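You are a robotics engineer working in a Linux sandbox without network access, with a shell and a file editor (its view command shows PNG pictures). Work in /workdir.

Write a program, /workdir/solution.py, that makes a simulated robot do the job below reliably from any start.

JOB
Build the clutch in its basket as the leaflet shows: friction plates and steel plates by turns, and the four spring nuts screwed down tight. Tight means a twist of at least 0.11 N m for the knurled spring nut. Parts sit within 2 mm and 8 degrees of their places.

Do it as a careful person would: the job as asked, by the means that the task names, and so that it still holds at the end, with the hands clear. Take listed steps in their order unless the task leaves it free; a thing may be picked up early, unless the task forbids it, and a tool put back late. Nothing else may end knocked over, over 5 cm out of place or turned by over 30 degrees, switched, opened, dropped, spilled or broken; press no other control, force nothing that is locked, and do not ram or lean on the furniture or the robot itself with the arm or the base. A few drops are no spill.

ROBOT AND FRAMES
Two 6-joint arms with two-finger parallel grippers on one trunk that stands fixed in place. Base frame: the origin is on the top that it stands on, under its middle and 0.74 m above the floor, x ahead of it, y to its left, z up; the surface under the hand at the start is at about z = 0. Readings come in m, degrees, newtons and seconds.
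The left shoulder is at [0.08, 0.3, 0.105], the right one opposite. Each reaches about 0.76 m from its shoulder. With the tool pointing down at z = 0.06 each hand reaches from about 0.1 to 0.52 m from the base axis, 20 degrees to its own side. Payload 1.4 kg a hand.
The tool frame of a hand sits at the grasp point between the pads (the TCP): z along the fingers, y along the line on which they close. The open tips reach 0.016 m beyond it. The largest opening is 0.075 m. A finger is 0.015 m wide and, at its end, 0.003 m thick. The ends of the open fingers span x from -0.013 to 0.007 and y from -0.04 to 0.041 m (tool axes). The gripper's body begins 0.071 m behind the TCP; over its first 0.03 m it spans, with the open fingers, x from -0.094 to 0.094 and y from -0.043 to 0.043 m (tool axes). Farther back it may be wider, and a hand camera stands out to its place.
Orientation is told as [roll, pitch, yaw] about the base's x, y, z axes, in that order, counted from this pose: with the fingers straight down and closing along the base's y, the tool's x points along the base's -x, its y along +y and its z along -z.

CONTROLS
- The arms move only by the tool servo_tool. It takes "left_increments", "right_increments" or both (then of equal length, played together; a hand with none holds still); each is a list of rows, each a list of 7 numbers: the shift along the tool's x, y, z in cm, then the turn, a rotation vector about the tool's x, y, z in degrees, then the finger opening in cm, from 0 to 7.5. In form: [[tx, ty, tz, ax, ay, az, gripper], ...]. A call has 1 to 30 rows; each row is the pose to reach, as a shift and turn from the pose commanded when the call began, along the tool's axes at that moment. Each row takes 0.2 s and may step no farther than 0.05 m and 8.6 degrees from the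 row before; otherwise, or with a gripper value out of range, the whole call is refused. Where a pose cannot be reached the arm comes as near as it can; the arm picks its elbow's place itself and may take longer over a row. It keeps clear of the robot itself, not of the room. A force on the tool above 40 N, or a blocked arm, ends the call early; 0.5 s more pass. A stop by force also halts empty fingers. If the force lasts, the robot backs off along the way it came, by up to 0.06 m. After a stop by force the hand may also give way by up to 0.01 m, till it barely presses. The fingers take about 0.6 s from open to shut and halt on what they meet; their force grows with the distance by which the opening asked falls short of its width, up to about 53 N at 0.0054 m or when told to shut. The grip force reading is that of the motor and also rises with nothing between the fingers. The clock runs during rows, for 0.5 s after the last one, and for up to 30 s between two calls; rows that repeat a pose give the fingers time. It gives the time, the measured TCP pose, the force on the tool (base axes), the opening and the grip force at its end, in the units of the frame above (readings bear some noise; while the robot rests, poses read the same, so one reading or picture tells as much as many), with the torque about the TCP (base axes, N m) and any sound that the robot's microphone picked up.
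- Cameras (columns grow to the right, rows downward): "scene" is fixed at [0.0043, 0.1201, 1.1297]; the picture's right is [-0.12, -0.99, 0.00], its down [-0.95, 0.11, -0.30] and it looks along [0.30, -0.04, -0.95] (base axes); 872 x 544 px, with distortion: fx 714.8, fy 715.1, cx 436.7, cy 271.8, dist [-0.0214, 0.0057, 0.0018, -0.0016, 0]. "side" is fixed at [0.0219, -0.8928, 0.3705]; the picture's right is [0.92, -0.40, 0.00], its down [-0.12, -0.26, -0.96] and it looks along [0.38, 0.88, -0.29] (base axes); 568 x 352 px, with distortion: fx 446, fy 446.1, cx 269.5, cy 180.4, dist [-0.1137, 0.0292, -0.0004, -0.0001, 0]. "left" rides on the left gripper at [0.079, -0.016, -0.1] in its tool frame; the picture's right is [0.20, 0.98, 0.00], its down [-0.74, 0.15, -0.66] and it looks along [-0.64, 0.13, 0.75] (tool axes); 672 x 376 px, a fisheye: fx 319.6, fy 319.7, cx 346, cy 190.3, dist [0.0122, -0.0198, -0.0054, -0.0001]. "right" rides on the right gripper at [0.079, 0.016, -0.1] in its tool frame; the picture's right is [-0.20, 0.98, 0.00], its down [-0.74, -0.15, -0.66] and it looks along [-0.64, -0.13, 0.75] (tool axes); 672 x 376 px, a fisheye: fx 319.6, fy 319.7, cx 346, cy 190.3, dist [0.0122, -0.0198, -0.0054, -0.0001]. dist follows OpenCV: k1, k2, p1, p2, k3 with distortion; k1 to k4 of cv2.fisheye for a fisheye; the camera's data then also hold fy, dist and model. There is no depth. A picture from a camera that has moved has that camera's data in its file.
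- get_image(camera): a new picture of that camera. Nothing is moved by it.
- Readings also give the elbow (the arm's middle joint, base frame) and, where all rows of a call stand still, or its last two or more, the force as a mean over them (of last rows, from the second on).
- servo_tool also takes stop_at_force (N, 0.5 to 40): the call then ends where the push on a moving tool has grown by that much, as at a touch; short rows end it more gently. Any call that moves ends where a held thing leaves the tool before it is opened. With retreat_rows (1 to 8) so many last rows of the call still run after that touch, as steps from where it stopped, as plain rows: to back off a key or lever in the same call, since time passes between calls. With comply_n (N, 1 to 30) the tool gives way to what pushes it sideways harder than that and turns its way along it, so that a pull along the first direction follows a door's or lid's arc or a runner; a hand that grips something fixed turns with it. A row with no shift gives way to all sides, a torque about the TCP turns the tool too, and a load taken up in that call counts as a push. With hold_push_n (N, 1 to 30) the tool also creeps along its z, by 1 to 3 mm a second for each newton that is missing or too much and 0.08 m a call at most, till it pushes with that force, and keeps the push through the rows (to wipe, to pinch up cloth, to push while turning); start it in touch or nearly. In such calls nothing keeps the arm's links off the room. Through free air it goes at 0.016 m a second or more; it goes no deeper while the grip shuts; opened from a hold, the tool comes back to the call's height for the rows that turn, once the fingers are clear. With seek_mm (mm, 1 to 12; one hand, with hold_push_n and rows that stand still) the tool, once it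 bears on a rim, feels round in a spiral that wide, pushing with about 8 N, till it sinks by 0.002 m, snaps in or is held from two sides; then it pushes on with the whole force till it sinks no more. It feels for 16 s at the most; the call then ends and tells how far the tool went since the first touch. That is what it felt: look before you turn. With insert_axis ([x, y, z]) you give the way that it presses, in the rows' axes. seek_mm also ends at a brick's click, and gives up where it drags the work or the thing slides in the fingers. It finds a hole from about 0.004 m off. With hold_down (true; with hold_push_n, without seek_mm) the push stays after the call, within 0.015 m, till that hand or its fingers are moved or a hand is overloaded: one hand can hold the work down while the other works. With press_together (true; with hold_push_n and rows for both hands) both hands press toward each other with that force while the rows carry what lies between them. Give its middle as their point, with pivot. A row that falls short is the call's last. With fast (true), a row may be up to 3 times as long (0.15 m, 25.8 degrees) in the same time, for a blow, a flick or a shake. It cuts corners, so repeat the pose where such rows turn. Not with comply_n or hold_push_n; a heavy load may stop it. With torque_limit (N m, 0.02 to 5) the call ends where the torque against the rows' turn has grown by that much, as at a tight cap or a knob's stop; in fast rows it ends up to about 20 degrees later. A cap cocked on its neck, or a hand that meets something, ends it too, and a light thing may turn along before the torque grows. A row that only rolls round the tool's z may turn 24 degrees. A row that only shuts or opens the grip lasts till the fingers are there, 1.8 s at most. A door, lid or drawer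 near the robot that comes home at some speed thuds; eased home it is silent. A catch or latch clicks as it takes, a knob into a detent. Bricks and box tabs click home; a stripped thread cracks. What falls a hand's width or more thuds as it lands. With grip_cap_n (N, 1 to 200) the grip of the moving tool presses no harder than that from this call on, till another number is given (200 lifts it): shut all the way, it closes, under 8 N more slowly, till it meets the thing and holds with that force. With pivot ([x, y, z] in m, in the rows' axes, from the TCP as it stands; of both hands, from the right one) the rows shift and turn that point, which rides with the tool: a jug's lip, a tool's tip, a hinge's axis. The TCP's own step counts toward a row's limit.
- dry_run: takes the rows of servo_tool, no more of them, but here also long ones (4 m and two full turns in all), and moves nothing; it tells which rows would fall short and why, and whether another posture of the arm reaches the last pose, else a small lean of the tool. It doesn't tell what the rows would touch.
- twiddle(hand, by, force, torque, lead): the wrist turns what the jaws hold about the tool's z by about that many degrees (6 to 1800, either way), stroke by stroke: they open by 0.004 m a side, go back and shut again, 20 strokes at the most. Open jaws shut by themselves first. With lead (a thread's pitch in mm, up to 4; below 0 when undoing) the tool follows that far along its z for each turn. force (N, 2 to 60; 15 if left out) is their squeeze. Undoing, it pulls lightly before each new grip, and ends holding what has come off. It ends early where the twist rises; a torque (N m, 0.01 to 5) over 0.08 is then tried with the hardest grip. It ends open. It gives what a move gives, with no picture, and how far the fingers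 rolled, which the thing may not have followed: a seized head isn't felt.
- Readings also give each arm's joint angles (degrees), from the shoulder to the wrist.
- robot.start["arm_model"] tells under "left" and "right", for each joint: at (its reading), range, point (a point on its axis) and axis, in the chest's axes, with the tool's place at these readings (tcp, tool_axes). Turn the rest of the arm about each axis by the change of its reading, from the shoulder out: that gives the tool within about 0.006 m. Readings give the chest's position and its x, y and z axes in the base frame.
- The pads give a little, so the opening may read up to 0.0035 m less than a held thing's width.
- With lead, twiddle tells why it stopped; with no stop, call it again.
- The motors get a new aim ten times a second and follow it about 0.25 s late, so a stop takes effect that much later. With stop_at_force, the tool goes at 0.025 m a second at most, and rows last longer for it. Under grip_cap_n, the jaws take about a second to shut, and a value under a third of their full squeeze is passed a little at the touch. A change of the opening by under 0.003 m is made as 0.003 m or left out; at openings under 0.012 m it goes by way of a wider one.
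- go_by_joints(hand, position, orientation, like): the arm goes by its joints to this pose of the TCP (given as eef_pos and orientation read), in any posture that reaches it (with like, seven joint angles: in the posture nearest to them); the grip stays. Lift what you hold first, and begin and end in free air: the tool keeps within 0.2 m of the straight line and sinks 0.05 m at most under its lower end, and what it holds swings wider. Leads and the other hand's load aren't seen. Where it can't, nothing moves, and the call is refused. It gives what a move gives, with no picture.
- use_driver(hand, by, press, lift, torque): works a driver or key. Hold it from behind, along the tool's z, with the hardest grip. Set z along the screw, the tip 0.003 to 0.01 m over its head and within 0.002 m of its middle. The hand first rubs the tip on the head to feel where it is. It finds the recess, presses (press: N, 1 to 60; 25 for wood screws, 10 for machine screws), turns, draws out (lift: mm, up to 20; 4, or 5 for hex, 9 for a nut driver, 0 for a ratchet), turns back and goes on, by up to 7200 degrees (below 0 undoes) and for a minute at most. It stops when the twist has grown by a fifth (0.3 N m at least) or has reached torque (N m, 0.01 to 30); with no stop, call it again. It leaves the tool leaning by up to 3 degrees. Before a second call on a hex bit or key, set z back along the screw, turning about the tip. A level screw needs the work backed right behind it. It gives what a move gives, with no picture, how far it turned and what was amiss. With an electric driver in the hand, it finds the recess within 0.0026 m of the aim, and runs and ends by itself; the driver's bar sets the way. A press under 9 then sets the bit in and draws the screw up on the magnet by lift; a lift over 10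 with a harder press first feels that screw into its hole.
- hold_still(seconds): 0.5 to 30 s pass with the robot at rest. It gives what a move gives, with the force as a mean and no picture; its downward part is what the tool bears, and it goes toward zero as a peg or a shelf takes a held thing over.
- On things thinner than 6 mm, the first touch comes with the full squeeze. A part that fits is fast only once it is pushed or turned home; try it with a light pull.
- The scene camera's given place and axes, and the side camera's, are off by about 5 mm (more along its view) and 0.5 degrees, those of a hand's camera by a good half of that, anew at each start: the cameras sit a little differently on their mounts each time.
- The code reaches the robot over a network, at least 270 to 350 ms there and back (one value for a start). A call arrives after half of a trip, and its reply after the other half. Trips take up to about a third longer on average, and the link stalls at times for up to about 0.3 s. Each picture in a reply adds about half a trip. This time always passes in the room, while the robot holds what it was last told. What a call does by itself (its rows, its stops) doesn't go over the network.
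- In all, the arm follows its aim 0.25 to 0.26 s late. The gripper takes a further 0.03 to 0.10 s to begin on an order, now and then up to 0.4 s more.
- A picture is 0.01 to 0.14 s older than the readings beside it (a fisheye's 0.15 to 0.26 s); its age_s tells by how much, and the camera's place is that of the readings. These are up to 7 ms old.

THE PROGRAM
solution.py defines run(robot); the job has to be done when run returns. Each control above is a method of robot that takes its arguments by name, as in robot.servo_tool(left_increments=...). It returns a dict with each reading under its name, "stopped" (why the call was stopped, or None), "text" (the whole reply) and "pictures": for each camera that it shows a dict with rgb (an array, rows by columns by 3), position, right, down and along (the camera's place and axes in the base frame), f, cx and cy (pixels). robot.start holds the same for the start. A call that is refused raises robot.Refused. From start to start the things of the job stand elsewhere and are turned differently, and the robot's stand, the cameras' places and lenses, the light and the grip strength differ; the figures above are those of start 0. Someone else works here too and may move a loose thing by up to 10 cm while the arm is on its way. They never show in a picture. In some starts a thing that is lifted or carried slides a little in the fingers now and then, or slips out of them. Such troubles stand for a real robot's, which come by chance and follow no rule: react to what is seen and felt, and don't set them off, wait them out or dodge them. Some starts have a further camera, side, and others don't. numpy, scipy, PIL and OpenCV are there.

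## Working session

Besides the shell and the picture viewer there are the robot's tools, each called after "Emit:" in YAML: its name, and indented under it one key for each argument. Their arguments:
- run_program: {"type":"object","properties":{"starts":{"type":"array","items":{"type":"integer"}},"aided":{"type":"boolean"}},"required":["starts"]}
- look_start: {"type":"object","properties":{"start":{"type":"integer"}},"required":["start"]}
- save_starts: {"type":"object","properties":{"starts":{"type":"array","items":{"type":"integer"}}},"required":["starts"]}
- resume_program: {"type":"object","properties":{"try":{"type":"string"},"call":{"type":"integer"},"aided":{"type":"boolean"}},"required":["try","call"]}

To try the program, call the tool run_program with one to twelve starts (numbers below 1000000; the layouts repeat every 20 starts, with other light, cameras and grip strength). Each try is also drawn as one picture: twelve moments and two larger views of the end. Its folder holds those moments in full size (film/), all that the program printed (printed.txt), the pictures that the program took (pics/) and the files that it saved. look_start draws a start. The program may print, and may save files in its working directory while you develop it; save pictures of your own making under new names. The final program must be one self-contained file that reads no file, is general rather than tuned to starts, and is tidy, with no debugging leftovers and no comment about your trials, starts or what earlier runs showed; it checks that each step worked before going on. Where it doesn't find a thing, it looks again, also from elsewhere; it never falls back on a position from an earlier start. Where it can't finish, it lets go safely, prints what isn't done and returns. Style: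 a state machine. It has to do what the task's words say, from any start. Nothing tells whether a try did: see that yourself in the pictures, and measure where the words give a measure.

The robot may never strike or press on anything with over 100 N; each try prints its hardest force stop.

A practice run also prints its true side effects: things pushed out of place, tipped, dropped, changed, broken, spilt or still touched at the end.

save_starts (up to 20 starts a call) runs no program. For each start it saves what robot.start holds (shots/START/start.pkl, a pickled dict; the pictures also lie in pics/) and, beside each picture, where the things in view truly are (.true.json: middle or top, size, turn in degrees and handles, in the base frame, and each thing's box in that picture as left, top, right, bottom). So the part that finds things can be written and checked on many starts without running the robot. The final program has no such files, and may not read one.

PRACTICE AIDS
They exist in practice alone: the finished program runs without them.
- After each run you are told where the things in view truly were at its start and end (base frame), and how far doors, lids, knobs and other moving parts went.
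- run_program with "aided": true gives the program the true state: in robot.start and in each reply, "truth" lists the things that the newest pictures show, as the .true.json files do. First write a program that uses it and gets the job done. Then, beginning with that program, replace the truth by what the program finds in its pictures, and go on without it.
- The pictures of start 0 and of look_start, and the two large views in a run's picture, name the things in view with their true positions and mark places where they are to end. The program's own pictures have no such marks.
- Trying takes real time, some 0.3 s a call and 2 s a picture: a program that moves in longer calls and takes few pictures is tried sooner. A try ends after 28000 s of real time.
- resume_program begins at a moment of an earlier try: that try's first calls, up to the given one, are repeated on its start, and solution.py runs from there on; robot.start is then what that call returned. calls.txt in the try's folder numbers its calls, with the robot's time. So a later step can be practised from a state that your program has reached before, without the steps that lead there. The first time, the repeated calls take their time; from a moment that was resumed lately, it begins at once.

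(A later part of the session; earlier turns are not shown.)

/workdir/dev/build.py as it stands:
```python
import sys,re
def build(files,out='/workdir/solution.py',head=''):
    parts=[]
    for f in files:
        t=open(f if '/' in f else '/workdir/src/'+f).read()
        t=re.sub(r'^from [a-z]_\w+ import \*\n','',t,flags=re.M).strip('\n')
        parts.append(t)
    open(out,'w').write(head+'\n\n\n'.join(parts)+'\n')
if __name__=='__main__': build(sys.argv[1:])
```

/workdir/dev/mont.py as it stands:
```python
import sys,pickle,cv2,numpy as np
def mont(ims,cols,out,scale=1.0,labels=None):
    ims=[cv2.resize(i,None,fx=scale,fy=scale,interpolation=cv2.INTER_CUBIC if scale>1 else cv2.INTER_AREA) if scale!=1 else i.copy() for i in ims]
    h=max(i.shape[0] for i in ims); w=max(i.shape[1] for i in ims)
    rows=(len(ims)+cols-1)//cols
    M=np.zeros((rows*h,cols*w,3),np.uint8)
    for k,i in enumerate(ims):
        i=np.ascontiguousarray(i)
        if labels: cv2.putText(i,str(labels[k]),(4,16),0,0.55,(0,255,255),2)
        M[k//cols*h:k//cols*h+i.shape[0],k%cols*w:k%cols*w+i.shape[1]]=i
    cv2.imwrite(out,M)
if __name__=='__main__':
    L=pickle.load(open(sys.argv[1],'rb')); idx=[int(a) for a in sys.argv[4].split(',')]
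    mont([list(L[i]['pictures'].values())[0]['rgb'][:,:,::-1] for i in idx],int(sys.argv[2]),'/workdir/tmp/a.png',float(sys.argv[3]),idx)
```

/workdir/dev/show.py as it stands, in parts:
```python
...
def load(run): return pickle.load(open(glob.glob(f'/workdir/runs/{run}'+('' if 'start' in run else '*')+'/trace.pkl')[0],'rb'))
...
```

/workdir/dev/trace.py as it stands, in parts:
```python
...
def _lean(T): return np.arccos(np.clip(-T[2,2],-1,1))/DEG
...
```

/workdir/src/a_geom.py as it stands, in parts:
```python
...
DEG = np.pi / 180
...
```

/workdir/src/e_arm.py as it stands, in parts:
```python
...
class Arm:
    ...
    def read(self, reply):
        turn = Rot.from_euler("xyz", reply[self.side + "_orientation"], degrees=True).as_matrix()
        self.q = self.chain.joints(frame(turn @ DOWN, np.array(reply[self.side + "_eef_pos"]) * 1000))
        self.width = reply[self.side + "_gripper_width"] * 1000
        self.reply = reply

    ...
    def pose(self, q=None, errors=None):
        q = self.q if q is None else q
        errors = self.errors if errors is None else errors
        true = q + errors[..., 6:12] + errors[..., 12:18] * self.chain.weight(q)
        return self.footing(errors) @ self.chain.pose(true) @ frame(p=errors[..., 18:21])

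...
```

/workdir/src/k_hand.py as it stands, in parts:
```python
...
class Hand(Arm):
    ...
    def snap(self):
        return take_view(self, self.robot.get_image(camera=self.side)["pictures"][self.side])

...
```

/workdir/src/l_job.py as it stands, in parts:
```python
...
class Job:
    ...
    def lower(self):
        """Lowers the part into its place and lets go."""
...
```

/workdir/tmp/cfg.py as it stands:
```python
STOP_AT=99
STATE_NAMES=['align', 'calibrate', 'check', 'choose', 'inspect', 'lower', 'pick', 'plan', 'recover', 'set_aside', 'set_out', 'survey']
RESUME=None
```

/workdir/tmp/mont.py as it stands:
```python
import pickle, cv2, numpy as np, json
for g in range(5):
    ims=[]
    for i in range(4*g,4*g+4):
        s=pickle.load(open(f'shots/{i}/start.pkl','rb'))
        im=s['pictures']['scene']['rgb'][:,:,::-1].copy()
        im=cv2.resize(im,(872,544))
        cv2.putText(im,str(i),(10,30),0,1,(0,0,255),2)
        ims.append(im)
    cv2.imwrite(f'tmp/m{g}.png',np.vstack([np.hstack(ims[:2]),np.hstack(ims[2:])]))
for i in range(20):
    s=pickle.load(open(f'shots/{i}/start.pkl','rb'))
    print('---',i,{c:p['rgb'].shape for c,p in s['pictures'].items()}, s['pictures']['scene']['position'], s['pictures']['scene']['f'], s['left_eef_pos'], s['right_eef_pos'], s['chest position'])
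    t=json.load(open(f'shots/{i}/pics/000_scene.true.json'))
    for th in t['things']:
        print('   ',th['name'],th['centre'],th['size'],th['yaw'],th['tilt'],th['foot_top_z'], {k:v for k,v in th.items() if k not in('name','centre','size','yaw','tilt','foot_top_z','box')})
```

```bash
cd /workdir; cat dev/mk.py dev/trace.py dev/show.py; ls runs/014_start0 runs/014_start0/film
```

```text
"""mk.py [stop=N] [resume=RUN:call] [exp=file] | final"""
import sys,glob,os,re,pickle,base64; sys.path.insert(0,'/workdir/dev')
from build import build
files=sorted(os.path.basename(f) for f in glob.glob('/workdir/src/?_*.py'))
o=dict(a.split('=') for a in sys.argv[1:] if '=' in a)
head=open('/workdir/src/head.txt').read() if os.path.exists('/workdir/src/head.txt') else ''
if 'final' in sys.argv: build(files,head=head); sys.exit()
src=''.join(open('/workdir/src/'+f).read() for f in files if f>='l')
names=sorted(set(re.findall(r'(?:return|else|state =|state=|or) self\.(\w+)\b(?![(.\[])',src))&set(re.findall(r'def (\w+)\(self\):',src))-set(re.findall(r'@property\n\s+def (\w+)',src)))
res=None
if 'resume' in o:
    run,call=o['resume'].split(':'); S=pickle.load(open(glob.glob(f'/workdir/runs/{run}*/trace.pkl')[0],'rb'))['states']
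    s=next(s for s in S if s[0]==int(call) and s[1]==o.get('state',s[1])); res=(s[0],o.get('goto',s[1]),base64.b64encode(s[3]).decode()); print('resume at',s[:3])
open('/workdir/tmp/cfg.py','w').write(f"STOP_AT={o.get('stop',99)}\nSTATE_NAMES={names}\nRESUME={res!r}\n"+(open(o['exp']).read() if 'exp' in o else ''))
build(files+['/workdir/tmp/cfg.py','/workdir/dev/trace.py']); print(names)
# ======== development only ========
import pickle, base64, zlib, time as _time, traceback
np.set_printoptions(suppress=True,linewidth=200,precision=1)
KINDS={k.name:k for k in (BASKET,LEAFLET,*LARGE,*SMALL)}; KINDS.update({'tray%d'%s:TRAYS[s] for s in TRAYS}); KINDS.update({'fit%d'%s:FITTINGS[s] for s in TRAYS})
KEYS={id(k):n for n,k in KINDS.items()}
class Proxy:
    def __init__(s,r,n=0): s.r,s.n,s.t,s.start,s.Refused,s.pics=r,n,0,r.start,r.Refused,0
    def __getattr__(s,name):
        def call(**k):
            s.n+=1; a=getattr(s.r,name)(**k); s.t=a.get('time',s.t)
            if a.get('stopped') or 'sound' in a or name in('twiddle',): say('    [%d %s] %s | %s'%(s.n,name,a.get('stopped'),a.get('sound')))
            if 'left_eef_pos' in a:
                side=k.get('hand') or ('left' if 'left_increments' in k else 'right'); g=lambda n:a[side+'_'+n]
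                CALLS.append('%d t%.1f %s %s %s r%d g%.2f %s %s w %.1f ff %.0f F %s M %s %s'%(s.n,s.t,NOW.get('state'),name[:5],side[0],len(k.get(side+'_increments',[])),k.get(side+'_increments',[[0]])[-1][-1],np.array(g('eef_pos'))*1e3,g('orientation'),g('gripper_width')*1e3,g('finger_force'),g('wrist_force'),g('torque'),a['text'] if name=='twiddle' else ''))
            return a
        return call
def encode(job):
    table={}
    def enc(o):
        if id(o) in KEYS: return ('K',KEYS[id(o)])
        if isinstance(o,Proxy): return ('R',)
        if isinstance(o,(View,Scene)): return ('V',None)
        if isinstance(o,(list,dict,tuple)) or hasattr(o,'__dict__'):
            if id(o) not in table:
                table[id(o)]=None; keep.append(o)
                table[id(o)]=(('list',[enc(v) for v in o]) if isinstance(o,(list,tuple)) else ('dict',{k:enc(v) for k,v in o.items() if k not in('pictures','truth')}) if isinstance(o,dict)
                    else (type(o).__name__,{k:enc(v) for k,v in o.__dict__.items() if k not in('grips','steps')}))
            return ('O',id(o))
        return ('V',o)
    keep=[]; root=enc(job); return pickle.dumps((root,table))
def decode(data,robot):
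    root,table=pickle.loads(data); made={}
    def dec(e):
        if e[0]=='K': return KINDS[e[1]]
        if e[0]=='R': return robot
        if e[0]=='V': return e[1]
        if e[1] not in made:
            c,body=table[e[1]]
            if c=='list': o=made[e[1]]=[]; o+=[dec(v) for v in body]
            elif c=='dict': o=made[e[1]]={}; o.update({k:dec(v) for k,v in body.items()})
            else: o=made[e[1]]=object.__new__(globals()[c]); o.__dict__.update({k:dec(v) for k,v in body.items()})
        return made[e[1]]
    job=dec(root); job.steps,job.grips=leaflet_steps(),all_grips(); return job
CALLS=[]; LINES=[]; FITS=[]; VIEWS=[]; STATES=[]; NOW={}
def say(*a): LINES.append(' '.join(map(str,a)))
_View=View.__init__
def _init(s,p):
    _View(s,p); s.no=len(VIEWS); VIEWS.append(dict({k:v for k,v in p.items() if k!='rgb'},call=NOW['robot'].n,state=NOW.get('state'),png=cv2.imencode('.png',p['rgb'])[1]))
View.__init__=_init
def _note(view,kind,f,guess,others=()):
    VIEWS[view.no].update(pose=view.pose,q=getattr(view,'q',None),width=getattr(view,'width',None),eye=view.arm.eye() if hasattr(view,'arm') else None)
    FITS.append((view.no,KEYS[id(kind)],f.pose,f.score,guess,[(next((n for n,k in KINDS.items() if k.shape is s),None),T) for s,T in others]))
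_ml,_ms=measure_large,measure_small
def measure_large(kind,guess,view,*a,**k):
    f=_ml(kind,guess,view,*a,**k); _note(view,kind,f,guess,k.get('others',())); d=to_twist(inv(guess)@f.pose)
    if NOW['state']!='calibrate': say('    v%d %s %.2f n%d d %s %s'%(view.no,kind.name[:8],f.score,f.count,f.pose[:3,3]-guess[:3,3],d[3:]/DEG))
    return f
def measure_small(kind,near,views,*a,**k):
    f=_ms(kind,near,views,*a,**k)
    for v in views: _note(v,kind,f,level(*near))
    say('    v%d %s %.2f at %s tilt %.0f'%(views[0].no,kind.name,f.score,f.pose[:3,3],tilt_of(f.pose)/DEG)); return f
_play=Arm.play
def _logplay(s,c,**k):
    r=_play(s,c,**k); CALLS[-1]+=' LAG %s q %s sag %s'%(c[-1,:3,3]-s.chain.pose(s.q)[:3,3],(s.chain.joints(c[-1])-s.q)/DEG,s.sag/DEG); return r
Arm.play=_logplay
def _lean(T): return np.arccos(np.clip(-T[2,2],-1,1))/DEG
def _wrap(name):
    inner=getattr(Job,name)
    def state(self):
        r=NOW['robot']; NOW['state']=name; STATES.append((r.n,name,len(self.built),zlib.compress(encode(self)))); t0=_time.process_time()
        say('%d t%.0f %s'%(r.n,r.t,name), (self.step.kind.name+' #%d'%len(self.built)) if name=='choose' and len(self.built)<=len(self.steps) else '')
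        if name=='choose' and len(self.built)>=STOP_AT: return None
        try: nxt=inner(self)
        except Trouble as e: say('  TROUBLE',e); raise
        h=getattr(self,'hand',None)
        if name=='plan' and hasattr(self,'move') and self.move.arm: m=self.move; say('    %s %s cost %.1f at %s tilt %.0f lean %.0f/%.0f goal z %.0f gap %.0f held %s %.0fs'%(m.arm.side,'final' if self.final else 'ASIDE',m.cost,m.pick[:3,3],tilt_of(m.pick)/DEG,_lean(m.pick@m.grip),_lean(m.goal@m.grip),m.goal[2,3],m.gap,inv(m.grip)[:3,3],_time.process_time()-t0))
        if name in('pick','align') and h.load: say('    width %.1f held %s'%(h.width,h.held[:3,3]))
        if name=='lower': say('    lag %.1f'%getattr(self,'lag',0))
        if name=='check' and hasattr(self,'miss'): say('    MISS',self.miss[:3],self.miss[3:]/DEG)
        return nxt
    state.__name__=name; setattr(Job,name,state)
import re as _re
for _n in STATE_NAMES: _wrap(_n)
def run(robot):
    r=NOW['robot']=Proxy(robot,RESUME[0] if RESUME else 0)
    try:
        if RESUME:
            job=decode(zlib.decompress(base64.b64decode(RESUME[2])),r); NOW['state']=RESUME[1]
            if 'experiment' in globals(): experiment(job)
            else: job.run(getattr(job,RESUME[1]))
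        else: Job(r).run()
    except Exception: say(traceback.format_exc()); print(traceback.format_exc()[-700:])
    open('moves.txt','w').write('\n'.join(CALLS)+'\n'); open('trace.txt','w').write('\n'.join(LINES)+'\n'); pickle.dump(dict(fits=FITS,views=VIEWS,states=STATES),open('trace.pkl','wb'))
"""show.py RUN views [cols] [scale] [full|raw]: pictures with the fits drawn in"""
import sys,glob,pickle; sys.path[:0]=['/workdir/src','/workdir/dev']
from l_job import *
from mont import mont
np.set_printoptions(suppress=True,linewidth=200,precision=2)
KINDS={k.name:k for k in (BASKET,LEAFLET,*LARGE,*SMALL)}
def load(run): return pickle.load(open(glob.glob(f'/workdir/runs/{run}'+('' if 'start' in run else '*')+'/trace.pkl')[0],'rb'))
def getview(D,n):
    p=dict(D['views'][n]); p['rgb']=cv2.imdecode(p['png'],1); v=View(p)
    if 'pose' in p: v.pose=p['pose']
    if p.get('eye') is not None: cover_hand(v,p['eye'],p['width']); v.width=p['width']; v.eye=p['eye']
    return v
def render(D,n,scale=2,mode='',items=None):
    v=getview(D,n); im=cv2.resize((255*(v.rgb[:,:,::-1]/255.)**.7).astype(np.uint8),None,fx=scale,fy=scale,interpolation=cv2.INTER_CUBIC)
    F=[(KINDS[f[1]].shape,f[2],[(KINDS[a].shape,T) for a,T in f[5] if a in KINDS]) for f in D['fits'] if f[0]==n] if items is None else items
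    for (sh,T,oth),col in zip(F if 'raw' not in mode else [],[(0,0,255),(0,255,0),(255,255,0),(255,0,255),(0,255,255)]*9):
        for p in (v.pixels(carry(T,v.outline(sh,T,oth)[0]))+.5)*scale-.5: cv2.circle(im,(int(round(p[0])),int(round(p[1]))),1 if scale>=2 else 0,col,-1)
    if 'full' not in mode and v.fisheye:
        box=(260,60,440,240) if 'tight' in mode else (190,10,510,290); im=im[int(box[1]*scale):int(box[3]*scale),int(box[0]*scale):int(box[2]*scale)]
    return im
if __name__=='__main__':
    ims=[];lab=[]
    for spec in sys.argv[1].split('+'):
        run,idx=spec.split(':'); D=load(run)
        for n in map(int,idx.split(',')): ims.append(render(D,n,float(sys.argv[3]) if len(sys.argv)>3 else 2,' '.join(sys.argv[4:]))); lab.append('%d %s'%(n,D['views'][n]['state']))
    mont(ims,int(sys.argv[2]) if len(sys.argv)>2 else 3,'/workdir/tmp/a.png',labels=lab)
runs/014_start0:
calls.txt
film
film.png
moves.txt
pics
printed.txt
solution.py
trace.pkl
trace.txt

runs/014_start0/film:
00_0s.png
01_81s.png
02_178s.png
03_324s.png
04_564s.png
05_734s.png
06_840s.png
07_1106s.png
08_1493s.png
09_1813s.png
10_2041s.png
11_2337s.png
```

```bash
cd /workdir; cat runs/014_start2/trace.txt | cut -c1-170
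```

```text
0 t0 set_out 
7 t17 calibrate 
47 t127 choose spacer #1
47 t127 inspect 
    v20 spacer 0.58 at [584.2 371.5   5.1] tilt 1
53 t148 plan 
    left final cost 1.5 at [584.2 371.5   4. ] tilt 0 lean 10/10 goal z 37 gap 6 held [ 0. -0. 14.] 1s
53 t148 pick 
    v22 spacer 0.53 n93 d [-0.4  2.7  0.2] [ 0.3 -0.2 -0. ]
    width 30.7 held [ 0.4 -0.  17. ]
63 t175 align 
    v23 spacer 0.54 n85 d [3.4 0.3 0.8] [-0.5 -0.  -0. ]
    v23 basket 0.63 n390 d [1.2 0.3 0.2] [-0.  -0.2 -0. ]
    v24 spacer 0.56 n85 d [0.2 0.2 0.7] [-0.4  1.   0. ]
    v24 basket 0.62 n388 d [ 0.4 -0.2  0.1] [-0.  -0.1 -0.1]
    v25 spacer 0.62 n85 d [0.3 0.2 0.7] [-0.3  0.6  0. ]
    v25 basket 0.64 n381 d [ 0.8 -0.3  0.1] [-0.1 -0.2 -0.1]
    width 30.7 held [ 4.6  0.2 15.6]
84 t222 lower 
    lag 2.3
88 t234 check 
    v27 basket 0.63 n437 d [1.5 0.7 0.1] [-0.1 -0.1  0.2]
    v27 spacer 0.71 n62 d [-0.2 -0.3 -0.6] [ 1.8  2.4 -0. ]
    MISS [-0.2 -0.3 -0.6] [ 1.8  2.4 -0. ]
91 t238 survey 
95 t251 choose hub #2
95 t251 inspect 
    v29 hub 0.53 n262 d [-0.6 -3.3  1.1] [-0.2 -0.1  0.2]
98 t260 plan 
    left final cost 0.0 at [460.2  61.2   1.1] tilt 0 lean 0/0 goal z 41 gap 4 held [-0. -0. 57.] 0s
98 t260 pick 
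    v30 hub 0.52 n405 d [1.9 0.3 0.3] [0.1 0.  0.2]
    width 67.1 held [ 0.4  0.8 58.5]
108 t285 align 
    v31 hub 0.53 n361 d [-0.3 -1.3 -0.1] [-0.3  0.2  0.1]
    v31 basket 0.71 n190 d [ 0.7 -1.6  0.4] [-0.2 -0.1  0.1]
    v32 hub 0.52 n360 d [-0.   0.   0.1] [ 0.2 -0.1 -0. ]
    v32 basket 0.73 n224 d [ 0.8 -1.4  0.3] [-0.2 -0.1  0. ]
    width 67.1 held [ 1.5  0.1 58.5]
119 t310 lower 
    lag 1.7
123 t321 check 
    v34 basket 0.56 n436 d [ 0.3 -0.1 -0.1] [-0.1 -0.1  0.2]
    v34 hub 0.53 n380 d [ 0.1 -0.3 -0.2] [ 0.3  0.  -0.1]
    MISS [ 0.1 -0.3 -0.2] [ 0.3  0.  -0.1]
125 t323 survey 
128 t332 choose friction plate #3
128 t332 inspect 
    v36 friction 0.62 n215 d [ 0.3 -2.7  0.8] [-0.5 -0.4 -0.1]
130 t337 plan 
    left final cost 1.1 at [265.5 436.   17.8] tilt 1 lean 9/10 goal z 70 gap 6 held [-0.3 51.  13.5] 1s
130 t337 pick 
    v37 friction 0.79 n198 d [-2.1  2.1 -0.5] [-0.7  0.4 -0.2]
    width 17.4 held [ 0.2 51.4 14.1]
137 t356 align 
    v38 friction 0.52 n164 d [-0.8 -3.7  0.8] [-0.8 -0.1  1.4]
    v38 basket 0.67 n265 d [-0.3  0.9  0.5] [ 0.  -0.  -0.2]
    v39 friction 0.49 n164 d [ 0.2  0.2 -0.2] [ 1.  -0.2 -0.4]
    v39 basket 0.68 n257 d [1.  2.3 1.1] [ 0.2 -0.1  0.1]
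    v40 friction 0.54 n164 d [ 0.2 -0.2 -0.7] [-0.7  0.7 -1.1]
    v40 basket 0.68 n236 d [-0.4  1.2  0.4] [ 0.  -0.  -0.2]
    v41 friction 0.59 n161 d [ 0.   0.  -0.2] [ 0.1 -0.1 -4. ]
    v41 basket 0.69 n252 d [0.1 1.3 0.6] [ 0.1  0.1 -0. ]
    v42 friction 0.60 n161 d [-0.   0.  -0.1] [ 0.  -0.2 -0. ]
    v42 basket 0.68 n261 d [0.5 1.9 0.6] [0.  0.1 0. ]
    width 17.4 held [-3.4 51.1 13.8]
159 t397 lower 
    lag -1.2
163 t406 check 
    v44 basket 0.67 n404 d [ 0.1 -0.8  0.1] [-0.2 -0.  -0.2]
    v44 friction 0.50 n141 d [ 0.1 -0.  -0.8] [-0.4  0.5  0.9]
    MISS [ 0.1 -0.  -0.8] [-0.4  0.5  0.9]
166 t412 survey 
169 t421 choose steel plate #4
169 t421 inspect 
    v46 steel pl 0.69 n243 d [-2.8  0.8  0.6] [-0.2  0.3  0.2]
171 t427 plan 
    right final cost 1.0 at [ 273.5 -192.5   17.6] tilt 0 lean 10/10 goal z 70 gap 6 held [ 0.2 45.7 13. ] 2s
171 t427 pick 
    v47 steel pl 0.83 n230 d [ 1.8 -1.9  0.1] [ 0.4 -0.2 -0.1]
    width 13.3 held [-1.  44.3 12.7]
180 t451 align 
    v48 steel pl 0.75 n203 d [-1.4 -0.4  0.5] [-0.   0.  -0.1]
    v48 basket 0.66 n240 d [-0.8  1.3  0.5] [-0.2  0.1  0.1]
    v48 hub 0.36 n303 d [ 0.  -0.3  0. ] [0.  0.1 3.1]
    v49 steel pl 0.68 n203 d [ 0.1 -0.  -0. ] [-0.2 -0.2 -0. ]
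    v49 basket 0.68 n246 d [-0.2  1.1  1.1] [0.  0.1 0. ]
    v49 hub 0.58 n274 d [-0.   0.1 -0. ] [-0.   0.  10.8]
    v50 steel pl 0.68 n203 d [ 0. -0. -0.] [ 0.  -0.1 -0.1]
    v50 basket 0.73 n247 d [0.7 0.5 0.8] [-0.1  0.  -0.1]
    v50 hub 0.60 n259 d [ 0.   0.1 -0. ] [ 0.  -0.  -0.1]
    width 13.3 held [-0.6 45.5 12.2]
200 t492 lower 
    lag 0.8
204 t500 check 
    v52 basket 0.65 n373 d [-0.1 -0.7  0.9] [ 0.2 -0.1  0.1]
    v52 hub 0.57 n263 d [-0.4  0.6  0. ] [ 0.  -0.   9.7]
    v52 steel pl 0.55 n144 d [ 0.7 -0.4 -0.4] [ 1.2  0.8 -1.1]
    MISS [ 0.5 -0.6 -0.4] [ 1.2  0.8 -1.1]
207 t505 survey 
211 t518 choose friction plate #5
211 t518 inspect 
    v54 friction 0.64 n214 d [-0.7 -2.6  1. ] [-0.3 -0.2 -0.3]
213 t524 plan 
    left final cost 1.1 at [409.1 293.7  18. ] tilt 0 lean 0/0 goal z 67 gap 6 held [ 0.  51.  14.5] 2s
213 t524 pick 
    v55 friction 0.68 n200 d [ 0.7  1.6 -1. ] [-0.3  0.4  0.1]
    width 17.4 held [-0.4 50.2 14. ]
221 t545 align 
    v56 friction 0.65 n167 d [1.4 1.5 1.1] [-0.  -0.1 -2.4]
    v56 basket 0.68 n261 d [ 0.6 -0.3  0.3] [-0.3 -0.2  0.2]
    v57 friction 0.63 n166 d [-0.   0.2 -0.5] [-0.1  0.3  0. ]
    v57 basket 0.72 n246 d [-0.2 -0.6  0.4] [-0.3 -0.1  0. ]
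    v58 friction 0.65 n167 d [ 0.  -0.  -0.1] [-0.1 -0.2 -0. ]
    v58 basket 0.69 n237 d [-0.9 -1.3  0.4] [-0.3 -0.  -0. ]
    v59 friction 0.63 n167 d [ 0.1  0.1 -0. ] [ 0.1 -0.1 -0. ]
    v59 basket 0.66 n239 d [-0.8 -1.2  0.3] [-0.3  0.  -0.1]
    width 17.4 held [-2.6 51.1 13.5]
243 t586 lower 
    lag 0.7
247 t595 check 
    v61 basket 0.74 n351 d [ 0.6 -0.7 -0. ] [-0.1 -0.1  0. ]
    v61 friction 0.55 n148 d [-0.6  0.3  0.1] [-0.3 -0.3 -0. ]
    MISS [-0.6  0.3  0.1] [-0.3 -0.3 -0. ]
250 t600 survey 
252 t607 choose steel plate #6
252 t607 inspect 
    v63 steel pl 0.73 n240 d [-0.6  3.4  0.9] [ 0.1 -0.1  0.2]
254 t612 plan 
    right final cost 1.4 at [ 263.8 -333.3   17.9] tilt 0 lean 10/10 goal z 71 gap 6 held [  0.2 -45.7  14. ] 2s
254 t612 pick 
    v64 steel pl 0.77 n221 d [ 1.6 -2.7 -0.8] [-0.1  0.3 -0.1]
    width 13.3 held [  1.1 -45.1  12.6]
261 t629 align 
    v65 steel pl 0.54 n181 d [ 0.  -0.1  0.6] [ 0.1  0.1 -0.1]
    v65 basket 0.66 n254 d [1.5 0.7 0.4] [-0.2 -0.1 -0.3]
    v65 hub 0.45 n240 d [-0.1  0.1 -0. ] [ 0.  -0.   1.7]
    v66 steel pl 0.58 n180 d [ 0.6 -0.2 -0.4] [-0.1 -0.4 -0. ]
    v66 basket 0.66 n257 d [0.2 1.4 0.7] [-0.1 -0.  -0. ]
    v66 hub 0.46 n224 d [-0.1  0.  -0. ] [ 0.  -0.1  0. ]
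    v67 steel pl 0.56 n180 d [ 0.1 -0.  -0.1] [0.  0.1 0.2]
    v67 basket 0.67 n251 d [0.3 1.4 0.7] [-0.1 -0.  -0.1]
    v67 hub 0.44 n220 d [-0.   0.1  0. ] [ 0.  -0.   0.1]
    width 13.3 held [  0.6 -45.7  12.6]
289 t687 lower 
    lag 0.7
293 t696 check 
    v69 basket 0.66 n366 d [ 1.6 -0.3  0.5] [ 0.   0.2 -0.3]
    v69 hub 0.49 n340 d [ 0.4 -0.2  0. ] [-0. -0. -2.]
    v69 steel pl 0.63 n188 d [ 0.1 -0.8  7.8] [ 7.5 -2.5  0.3]
    MISS [-0.2 -0.8  7.8] [ 7.5 -2.5  0.3]
296 t701 survey 
299 t711 choose friction plate #7
299 t711 inspect 
    v71 friction 0.65 n215 d [-1.9 -2.3  0.4] [-0.4 -0.2 -0.3]
301 t716 plan 
    left final cost 1.4 at [264.2 293.1  17.3] tilt 0 lean 10/10 goal z 70 gap 6 held [-0.3 51.  13.5] 2s
301 t716 pick 
    v72 friction 0.76 n197 d [-0.3  1.9 -0.1] [-0.4  0.5 -0. ]
    width 17.7 held [ 0.  51.8 12.9]
308 t735 align 
    v73 friction 0.54 n164 d [-3.7 -0.9  0.2] [-0.1 -0.6  1. ]
    v73 basket 0.63 n225 d [1.9 1.1 0.2] [ 0.1 -0.1  0. ]
    v74 friction 0.42 n163 d [-0.6  0.5 -0.6] [-0.6  1.8  0.1]
    v74 basket 0.67 n225 d [ 1.6  1.3 -0.3] [ 0.2 -0.  -0. ]
    v75 friction 0.44 n163 d [0.2 0.2 0.1] [-0.  -0.1 -0.4]
    v75 basket 0.68 n231 d [ 1.   1.  -0.1] [ 0.   0.  -0.2]
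    width 17.7 held [-3.8 50.  12.5]
332 t783 lower 
    lag 1.6
336 t791 check 
    v77 basket 0.60 n332 d [ 0.3 -0.1  0.1] [-0.2 -0.  -0.1]
    v77 friction 0.38 n197 d [1.  1.1 9.4] [ 5.7 -8.5 -2.2]
    MISS [1.  1.1 9.4] [ 5.7 -8.5 -2.2]
339 t795 survey 
342 t806 choose steel plate #8
342 t806 inspect 
    v79 steel pl 0.73 n242 d [-1.1  2.3 -0.1] [ 0.1 -0.1  0.1]
344 t813 plan 
    right final cost 1.4 at [ 418.6 -203.4   16.9] tilt 0 lean 10/10 goal z 71 gap 6 held [  0.2 -45.7  14. ] 2s
344 t813 pick 
    v80 steel pl 0.74 n222 d [ 2.4 -0.9  0. ] [-0.3  0.5  0.1]
    width 13.5 held [ -1.5 -45.6  11.7]
352 t833 align 
    v81 steel pl 0.54 n176 d [0.4 0.6 0.3] [ 0.2  0.1 -0. ]
    v81 basket 0.60 n251 d [1.  1.  0.3] [-0.2  0.1 -0.1]
    v81 hub 0.46 n215 d [ 0.1 -0.3  0. ] [ 0.  -0.   1.4]
  TROUBLE the right arm stopped short: out of its reach
364 t862 recover 
366 t866 align 
    v82 steel pl 0.53 n176 d [0.  0.1 0.2] [ 0.1 -0.2  0.2]
    v82 basket 0.59 n241 d [1.4 0.6 0.5] [-0.1  0.  -0.1]
    v82 hub 0.45 n215 d [ 0.  0. -0.] [ 0.  -0.  -0.2]
  TROUBLE the right arm stopped short: out of its reach
381 t896 recover 
383 t900 align 
    v83 steel pl 0.59 n174 d [ 1.1 -0.1 -0.7] [-0.2 -0.5  0.6]
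    v83 basket 0.64 n250 d [1.1 1.  0.3] [-0.1  0.  -0.1]
    v83 hub 0.47 n213 d [-0.   0.1 -0. ] [ 0.1 -0.1  0.3]
    v84 steel pl 0.63 n174 d [ 0.1 -0.  -0.1] [-0.1 -0.1  0. ]
    v84 basket 0.65 n242 d [-1.   1.4 -1. ] [-0.3  0.1  0.1]
    v84 hub 0.46 n213 d [ 0. -0. -0.] [ 0.  -0.  -0.1]
  TROUBLE the right arm stopped short: out of its reach
400 t933 recover 
402 t937 align 
    v85 steel pl 0.58 n175 d [-0.8  0.5  0.4] [0.6 0.3 0.1]
    v85 basket 0.60 n234 d [ 1.4  0.8 -0.2] [-0.2  0.2 -0.1]
    v85 hub 0.45 n209 d [ 0.2 -0.1  0. ] [-0.  -0.  -0.1]
  TROUBLE the right arm stopped short: out of its reach
```

View /workdir/runs/014_start0/film.png

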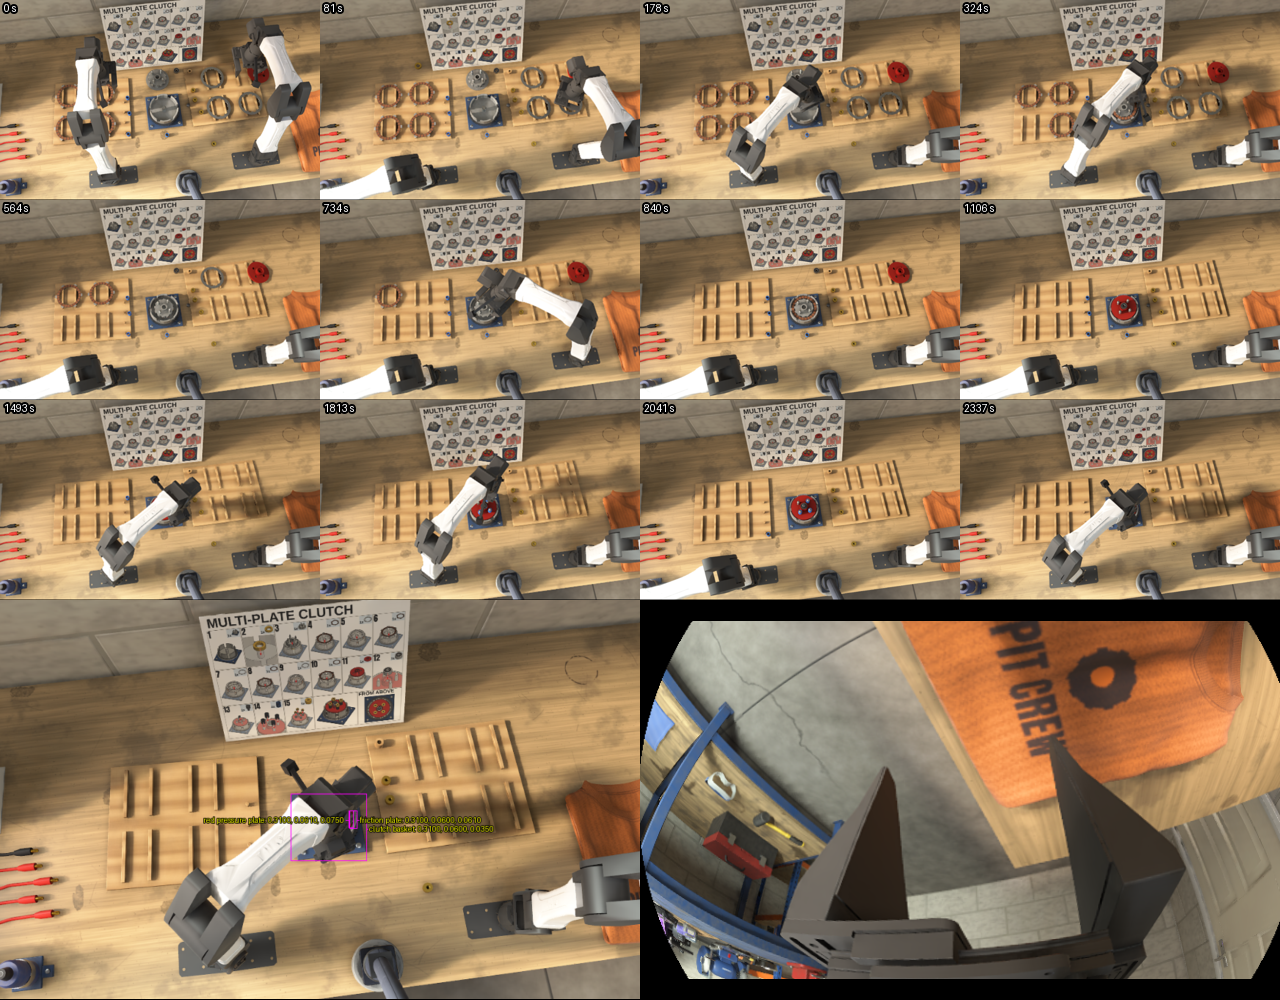

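```bash
cd /workdir; awk '/choose pressure/{p=1} p' runs/014_start0/trace.txt | cut -c1-150 | grep -v "basket 0" | head -190
```

```text
337 t805 choose pressure plate #10
337 t805 inspect 
    v89 pressure 0.75 n273 d [ 3.   1.9 -6.4] [12.1  2.6  4. ]
339 t811 plan 
    right final cost 0.4 at [ 447.8 -394.4   10.5] tilt 11 lean 9/20 goal z 66 gap 6 held [ 5.8 -0.  27. ] 1s
339 t811 pick 
    v90 pressure 0.75 n271 d [ 0.9 -1.9 -0.4] [ 0.4 -0.4  0.1]
    [346 servo_tool] stopped in row 10 (right hand): the held thing left the tool; the commanded pose is now the measured one | None
  TROUBLE the right arm stopped short: stopped in row 10 (right hand): the held thing left the tool; the commanded pose is now the measured one
346 t827 recover 
350 t835 survey 
352 t840 choose pressure plate #10
352 t840 inspect 
    v92 pressure 0.76 n273 d [ 2.1  2.8 -6.5] [ 2.9 -6.8  8.5]
354 t846 plan 
    right final cost 0.7 at [ 446.7 -396.5   10.4] tilt 10 lean 22/20 goal z 66 gap 6 held [ 5.8 -0.  27. ] 1s
354 t846 pick 
    v93 pressure 0.72 n272 d [ 0.5 -1.3 -0.2] [-0.2 -0.1  0.1]
    width 34.7 held [ 6.3 -0.6 26.4]
361 t864 align 
    v94 pressure 0.65 n225 d [-0.7  0.9 -3.4] [ 0.2 -0.3 -1.6]
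    v94 hub 0.75 n23 d [-0.2  0.2  0. ] [ 0.   0.  -0.1]
    v95 pressure 0.66 n225 d [-0.   0.1  0. ] [ 0.  -0.2 -0. ]
    v95 hub 0.68 n19 d [0.2 0.  0. ] [-0.   0.  -0.7]
    v96 pressure 0.66 n225 d [ 0. -0.  0.] [ 0.  -0.   0.1]
    v96 hub 0.69 n24 d [-0.   0.2  0. ] [0.  0.  2.2]
    v97 pressure 0.67 n225 d [-0.  0. -0.] [-0.   0.  -0.2]
    v97 hub 0.70 n23 d [-0.1 -0.1 -0. ] [ 0. -0. -1.]
    v98 pressure 0.68 n225 d [ 0.  -0.1 -0. ] [0.  0.1 0.2]
    v98 hub 0.72 n19 d [-0.1  0.1  0. ] [ 0.  -0.   0.6]
    v99 pressure 0.65 n225 d [-0. -0. -0.] [ 0.   0.  -0.2]
    v99 hub 0.75 n20 d [ 0.1 -0.   0. ] [0.  0.  0.1]
    width 34.7 held [ 6.5  0.  29.9]
406 t952 lower 
    lag 2.9
410 t964 check 
    v101 hub 0.33 n259 d [ 0.  -0.3 -0. ] [ 0.  0. -2.]
    v101 pressure 0.71 n221 d [ 0.7  0.6 -1.8] [ 0.2 -0.4 -0.4]
    MISS [ 0.6 -0.7 -1.8] [ 0.2 -0.4 -0.4]
412 t968 survey 
415 t979 choose bearing #11
415 t979 inspect 
    v103 bearing 0.71 at [505.9 -21.6   6.6] tilt 0
421 t997 plan 
    right final cost 2.5 at [505.9 -21.6   6. ] tilt 0 lean 10/10 goal z 89 gap 6 held [-4. -0. 16.] 3s
421 t997 pick 
    v105 bearing 0.77 n126 d [ 1.2 -1.5  0.2] [-0.5 -0.7  0. ]
    width 24.4 held [-4.8 -0.  16.2]
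431 t1026 align 
    v106 bearing 0.62 n103 d [ 2.6 -0.4  0.7] [-0.3  0.7  0. ]
    v106 pressure 0.59 n191 d [ 0.  -0.2 -0.1] [ 0.   0.  -0.2]
    v107 bearing 0.62 n102 d [ 0.2 -0.1  0.4] [-0.2  0.  -0. ]
    v107 pressure 0.56 n178 d [-0.  -0.1 -0.1] [0.  0.  2.4]
    v108 bearing 0.63 n102 d [ 0.1 -0.   0.3] [-0.2  0.1 -0. ]
    v108 pressure 0.56 n179 d [-0.   0.1 -0.1] [ 0.   0.  -0.1]
    width 24.4 held [-1.6 -0.1 15.5]
456 t1082 lower 
    lag 0.7
460 t1091 check 
    v110 pressure 0.59 n214 d [-0.3  0.2 -0.1] [ 0.1  0.1 -2.3]
    v110 bearing 0.83 n124 d [ 0.2 -0.7  3.9] [-0.6  1.  -0. ]
    MISS [-0.7 -0.2  3.9] [-0.6  1.  -0. ]
463 t1095 survey 
466 t1106 choose pin #12
466 t1106 inspect 
    v112 nut 0.63 at [352.1 -82.7  14.7] tilt 1
    v112 pin 0.56 at [330.6 -48.6  14.7] tilt 1
471 t1121 plan 
    left final cost 0.2 at [330.6 -48.6  13. ] tilt 0 lean 0/0 goal z 93 gap 6 held [-0.  -0.  15.5] 1s
472 t1132 pick 
    v114 pin 0.67 n66 d [ 1.1 -1.5  0.1] [-0.  -0.3  0. ]
    width 13.5 held [-0.1 -0.  14.7]
483 t1160 align 
    v115 pin 0.70 n32 d [0.4 0.6 0. ] [-0.1 -1.1 -0. ]
    v115 bearing 0.68 n112 d [-0.2  0.5  0. ] [ 0. -0.  0.]
    v116 pin 0.76 n32 d [-0.1 -0.3  0.2] [0.  1.1 0. ]
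    v116 bearing 0.65 n73 d [-0.1 -0.1  0. ] [ 0. -0. -0.]
    v117 pin 0.69 n32 d [ 0.4 -0.4  0.3] [-1.2 -0.3  0. ]
    v117 bearing 0.65 n75 d [0. 0. 0.] [0. 0. 0.]
    v118 pin 0.70 n32 d [-0.6  0.3 -0.1] [ 0.6  0.2 -0. ]
    v118 bearing 0.65 n79 d [0.1 0.1 0. ] [-0.  0.  0.]
    v119 pin 0.66 n31 d [ 0.5 -0.3  0.2] [-0.6 -0.4  0. ]
    v119 bearing 0.65 n80 d [-0.1 -0.1  0. ] [0. 0. 0.]
    v120 pin 0.66 n33 d [-0.6  0.3 -0.1] [ 0.5  0.4 -0. ]
    v120 bearing 0.65 n85 d [ 0. -0.  0.] [ 0.  0. -0.]
  TROUBLE the pin could not be lined up
539 t1271 recover 
541 t1275 align 
    v121 pin 0.75 n32 d [ 0.4  0.2 -0.3] [-0.6 -0.8 -0. ]
    v121 bearing 0.67 n89 d [0.1 0.1 0. ] [0. 0. 0.]
    v122 pin 0.65 n33 d [-0.2  0.1 -0.1] [-0.   0.8 -0. ]
    v122 bearing 0.65 n85 d [-0.1 -0.1  0. ] [0. 0. 0.]
    v123 pin 0.68 n32 d [ 0.4 -0.3  0.2] [-0.5 -0.7  0. ]
    v123 bearing 0.65 n76 d [ 0.1 -0.   0. ] [0. 0. 0.]
    v124 pin 0.65 n33 d [ 0.   0.2 -0.2] [-0.3 -0.2  0. ]
    v124 bearing 0.65 n79 d [ 0. -0.  0.] [0. 0. 0.]
    width 13.5 held [-0.7 -0.4 14.7]
574 t1335 lower 
    lag 2.1
578 t1345 check 
    v126 bearing 0.47 n123 d [-0.4  0.   0. ] [-0. -0.  0.]
    v126 pin 0.38 n59 d [-4.  -0.6  4.3] [ 4.7 -1.3  0. ]
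    MISS [-0.5  4.   4.3] [ 4.7 -1.3  0. ]
581 t1348 survey 
583 t1356 choose spring #13
583 t1356 inspect 
    v128 spring 0.62 at [325.2 207.4  19.5] tilt 1
587 t1368 plan 
    left final cost 0.2 at [325.2 207.4  19.3] tilt 0 lean 10/10 goal z 85 gap 6 held [-2. -0. 10.] 1s
587 t1368 pick 
    v130 spring 0.63 n96 d [ 0.1  1.5 -0. ] [-0.1 -0.8 -0. ]
    width 14.9 held [-1.4 -0.   9.6]
594 t1384 align 
    v131 spring 0.53 n43 d [ 1.5 -0.7  0.4] [-0.2  0.1  0. ]
    v131 hub 0.53 n117 d [-1.   1.7  0. ] [ 0.   0.  -3.5]
    v132 spring 0.47 n42 d [-0.  -0.3  0.3] [-0.3 -0.3 -0. ]
    v132 hub 0.52 n106 d [ 0.2 -0.2 -0. ] [-0.  -0.   0.8]
    width 14.9 held [-3.2  0.3  9.2]
599 t1395 lower 
    lag 1.8
603 t1406 check 
    v134 hub 0.48 n147 d [-1.5 -1.3 -0. ] [-0.  0.  2.]
    v134 spring 0.67 n95 d [-0.6 -0.8  2.8] [-0.2  0.5 -0. ]
    MISS [-0.8  0.6  2.7] [-0.2  0.5 -0. ]
605 t1410 survey 
607 t1417 choose spring #14
607 t1417 inspect 
    v136 spring 0.66 at [212.9  60.   10.5] tilt 1
614 t1436 plan 
    left final cost 0.1 at [212.9  60.   10.3] tilt 0 lean 0/0 goal z 85 gap 6 held [-0. -0.  8.] 1s
614 t1436 pick 
    v138 spring 0.65 n99 d [ 0.8  0.5 -0. ] [-0.2 -0.8  0. ]
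    width 14.9 held [-0.1 -0.   7.6]
622 t1455 align 
    v139 spring 0.40 n39 d [-1.  -1.1 -0.3] [-0.8  0.6  0. ]
    v139 hub 0.46 n84 d [ 3.   0.8 -0. ] [0.  0.  0.9]
    v140 spring 0.46 n40 d [-0.2  0.8 -0.6] [-0.3  2.   0. ]
    v140 hub 0.50 n98 d [-0.3 -0.1  0. ] [ 0.  -0.   0.4]
    v141 spring 0.45 n40 d [-0.7 -0.3  0.1] [ 0.5  4.4 -0. ]
    v141 hub 0.45 n121 d [ 1.6  1.6 -0. ] [0.  0.  1.5]
    v142 spring 0.52 n38 d [0.  0.7 0.1] [ 1.   0.1 -0. ]
    v142 hub 0.47 n118 d [-0.5 -0.5 -0. ] [ 0.   0.  -6.3]
    v143 spring 0.49 n38 d [ 0.2 -0.   0.2] [ 0.1  0.4 -0. ]
    v143 hub 0.48 n124 d [-0.2 -0.2  0. ] [-0.   0.  -0.8]
    v144 spring 0.50 n37 d [ 0.2 -0.1  0.3] [ 0.  -0.2 -0. ]
    v144 hub 0.46 n122 d [-1.9 -1.8 -0. ] [-0.  -0.   5.1]
  TROUBLE the spring could not be lined up
686 t1586 recover 
688 t1589 align 
    v145 spring 0.56 n38 d [0.2 0.1 0.3] [-0.  -0.4 -0. ]
    v145 hub 0.50 n111 d [1.2 1.  0. ] [ 0.  -0.   0.5]
    v146 spring 0.52 n38 d [0.2 0.1 0.3] [ 0.1 -0.3 -0. ]
    v146 hub 0.42 n117 d [-0.4 -0.7  0. ] [ 0.  0. -1.]
    v147 spring 0.54 n38 d [0.2 0.1 0.3] [-0.2  0.   0. ]
    v147 hub 0.46 n118 d [-0.2 -0.3  0. ] [ 0.  -0.  -0.2]
    width 14.5 held [-1.1 -0.5  6.9]
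698 t1606 lower 
    lag 1.0
702 t1617 check 
    v149 hub 0.44 n108 d [-0.1  4.1 -0. ] [0.  0.  0.1]
    v149 spring 0.63 n82 d [ 0.8 -2.4  1.5] [ 0.1  0.7 -0. ]
    MISS [-2.4 -0.6  1.5] [ 0.1  0.7 -0. ]
705 t1621 survey 
709 t1633 choose spring #15
709 t1633 inspect 
    v151 spring 0.64 at [397.8 208.6  18.8] tilt 1
713 t1646 plan 
    left final cost 0.2 at [397.8 208.6  19.3] tilt 0 lean 10/10 goal z 85 gap 6 held [ 0. -0. 10.] 1s
713 t1646 pick 
    v153 spring 0.61 n96 d [ 0.7  2.3 -0.1] [-1.2  0.3  0. ]
    width 14.9 held [-0.  -0.   9.1]
720 t1663 align 
    v154 spring 0.71 n43 d [ 0.8  0.3 -0.4] [-0.7  0.8  0. ]
    v154 hub 0.42 n137 d [ 0.7 -1.9  0. ] [ 0.   0.  -3.9]
    v155 spring 0.71 n43 d [ 0.2 -0.2 -0.3] [-0.3  0.5 -0. ]
    v155 hub 0.44 n123 d [-2. -2. -0.] [0.  0.  5.4]
    v156 spring 0.71 n43 d [ 0.2  0.  -0.1] [ 0.1 -0.  -0. ]
    v156 hub 0.40 n119 d [ 1.3 -0.4  0. ] [ 0.  -0.   0.4]
    v157 spring 0.70 n43 d [ 0.3 -0.1 -0.2] [-0.1 -0.2  0. ]
    v157 hub 0.40 n130 d [-1.3  2.5 -0. ] [ 0.   0.  -5.8]
    v158 spring 0.63 n44 d [ 0.4 -0.4 -0.4] [ 0.5  5.7 -0. ]
    v158 hub 0.37 n124 d [-1.9 -1.2 -0. ] [ 0.  -0.   4.8]
    v159 spring 0.63 n46 d [ 0.2 -0.2 -0.2] [ 0.2  0.1 -0. ]
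    v159 hub 0.42 n122 d [ 0.8 -1.7 -0. ] [ 0.  -0.   1.9]
  TROUBLE the spring could not be lined up
777 t1774 recover 
779 t1777 align 
    v160 spring 0.71 n46 d [ 0.5 -0.2 -0.4] [ 0.2  0.2 -0. ]
    v160 hub 0.42 n128 d [ 0.7  1.2 -0. ] [ 0.   0.  -1.9]
    v161 spring 0.61 n44 d [ 0.1  0.1 -0. ] [ 0.3  0.3 -0. ]
```

```bash
cd /workdir; awk '/choose nut/{p=1} p' runs/014_start0/trace.txt | cut -c1-150 | grep -v "basket 0" | grep -v "^    v1.. hub"| tail -40; python3 - <<E
import sys; sys.path[:0]=['/workdir/src','/workdir/dev']
from show import *
D=load('014_start0'); print(len(D['views']))
E
python3 dev/show.py 014_start0:101,110,126,134,149,-3,-2,-1 4 2.2 raw tight
```

```text
960 t2138 choose nut #17
960 t2138 inspect 
    v189 nut 0.72 at [ 292.6 -100.4   15.4] tilt 1
964 t2151 plan 
    left final cost 0.4 at [ 292.6 -100.4   15. ] tilt 0 lean 0/0 goal z 106 gap 6 held [-0. -0. 12.] 1s
966 t2162 pick 
    v191 nut 0.65 n84 d [ 1.2 -2.1 -0.1] [-0.3 -0.4 -0. ]
    width 18.5 held [ 1.  -0.  11.5]
974 t2184 align 
    v192 nut 0.52 n46 d [-0.1 -0.  -0.4] [-0.3  1.2  0. ]
    v193 nut 0.55 n47 d [ 0.2 -0.3 -0.1] [ 0.  -0.2 -0. ]
    v194 nut 0.54 n46 d [-0.1  0.3  0.1] [-0.2  0.5 -0. ]
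    v195 nut 0.59 n47 d [ 0.1 -0.   0. ] [-0.6 -0.2  0. ]
    v196 nut 0.57 n48 d [-0.1  0.2 -0. ] [-0.4  0.3  0. ]
    v197 nut 0.60 n46 d [-0.4 -0.5 -0.5] [ 0.2 -1.3 -0. ]
  TROUBLE the nut could not be lined up
1033 t2298 recover 
1035 t2301 align 
    v198 nut 0.61 n46 d [-0.1 -0.  -0.2] [-0.2 -0.1  0. ]
    v199 nut 0.67 n48 d [-0.1  0.  -0.2] [ 0.1  0.3 -0. ]
    v200 nut 0.65 n47 d [-0.3 -0.1 -0.3] [-0.3 -0.7 -0. ]
    v200 hub 0.45 n111 d [ 0.3  0.7 -0. ] [ 0.  -0.  -0.4]
    width 18.5 held [ 0.   0.2 13.1]
1053 t2333 lower 
    lag 1.6
202
```

View /workdir/tmp/a.png

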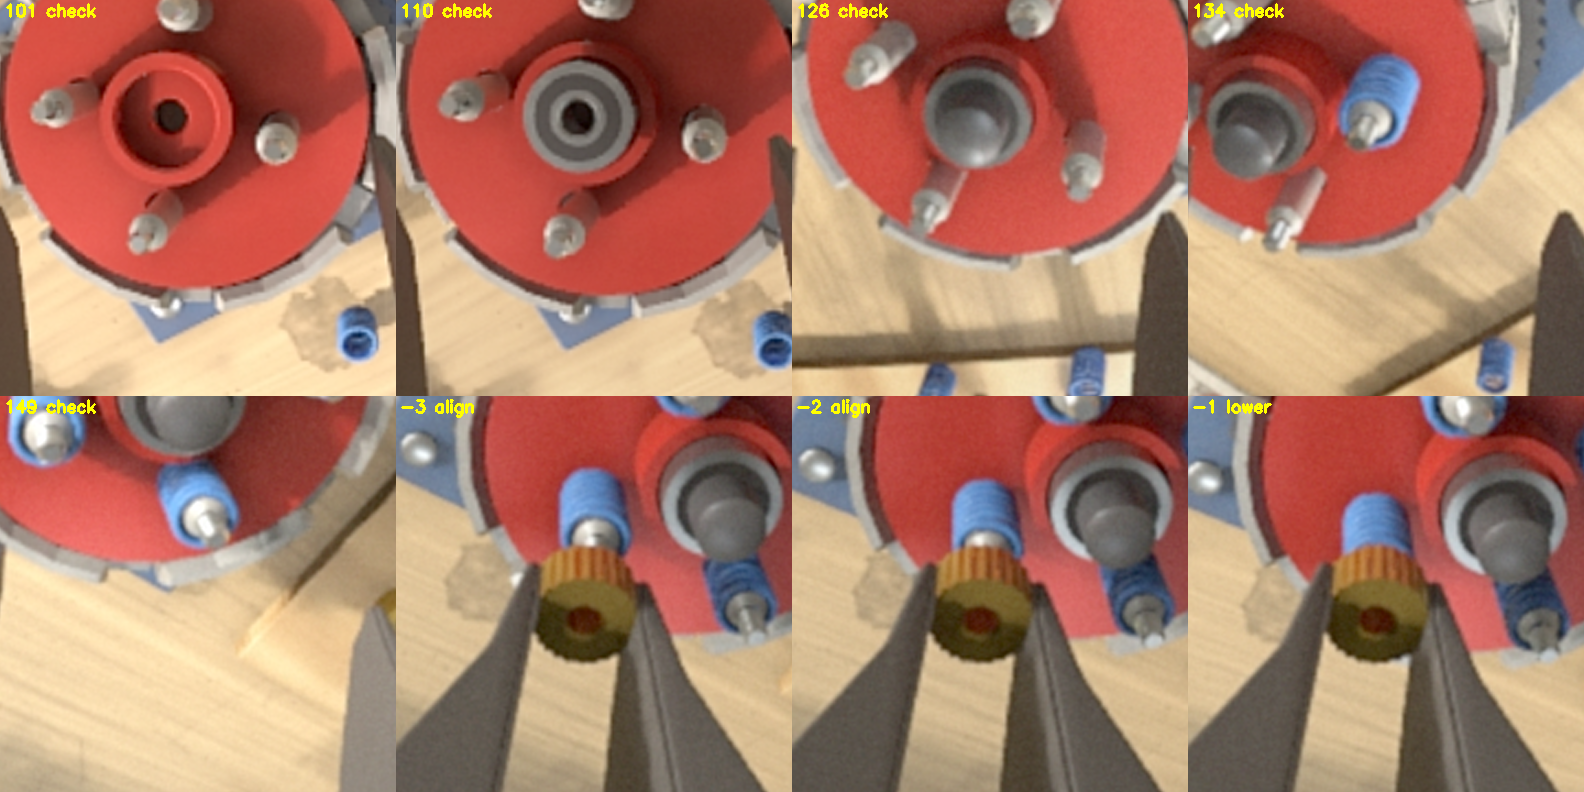

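```bash
cd /workdir; cat > tmp/e.py <<'E'
def experiment(job):
    hand=job.hand; robot=job.robot
    job.lower()
    print('pose',hand.pose()[:3,3],'nut',(hand.pose()@hand.held)[:3,3], 'lean',_lean(hand.pose()), 'q',hand.q/DEG)
    for k in range(3):
        r=robot.twiddle(hand=hand.side,by=720,force=15,torque=0.2,lead=0.8); hand.read(r)
        print({k:v for k,v in r.items() if not k.startswith(('left','right','chest')) and k not in('pictures','text')}); print(r['text'][:500] if k==0 else '')
        print('pose',hand.pose()[:3,3],'q',hand.q/DEG,hand.width)
        hand.snap()
E
python3 dev/mk.py resume=014_start0:1053 exp=tmp/e.py
```

```text
resume at (1053, 'lower', 17)
['align', 'calibrate', 'check', 'choose', 'inspect', 'lower', 'pick', 'plan', 'recover', 'set_aside', 'set_out', 'survey']
```

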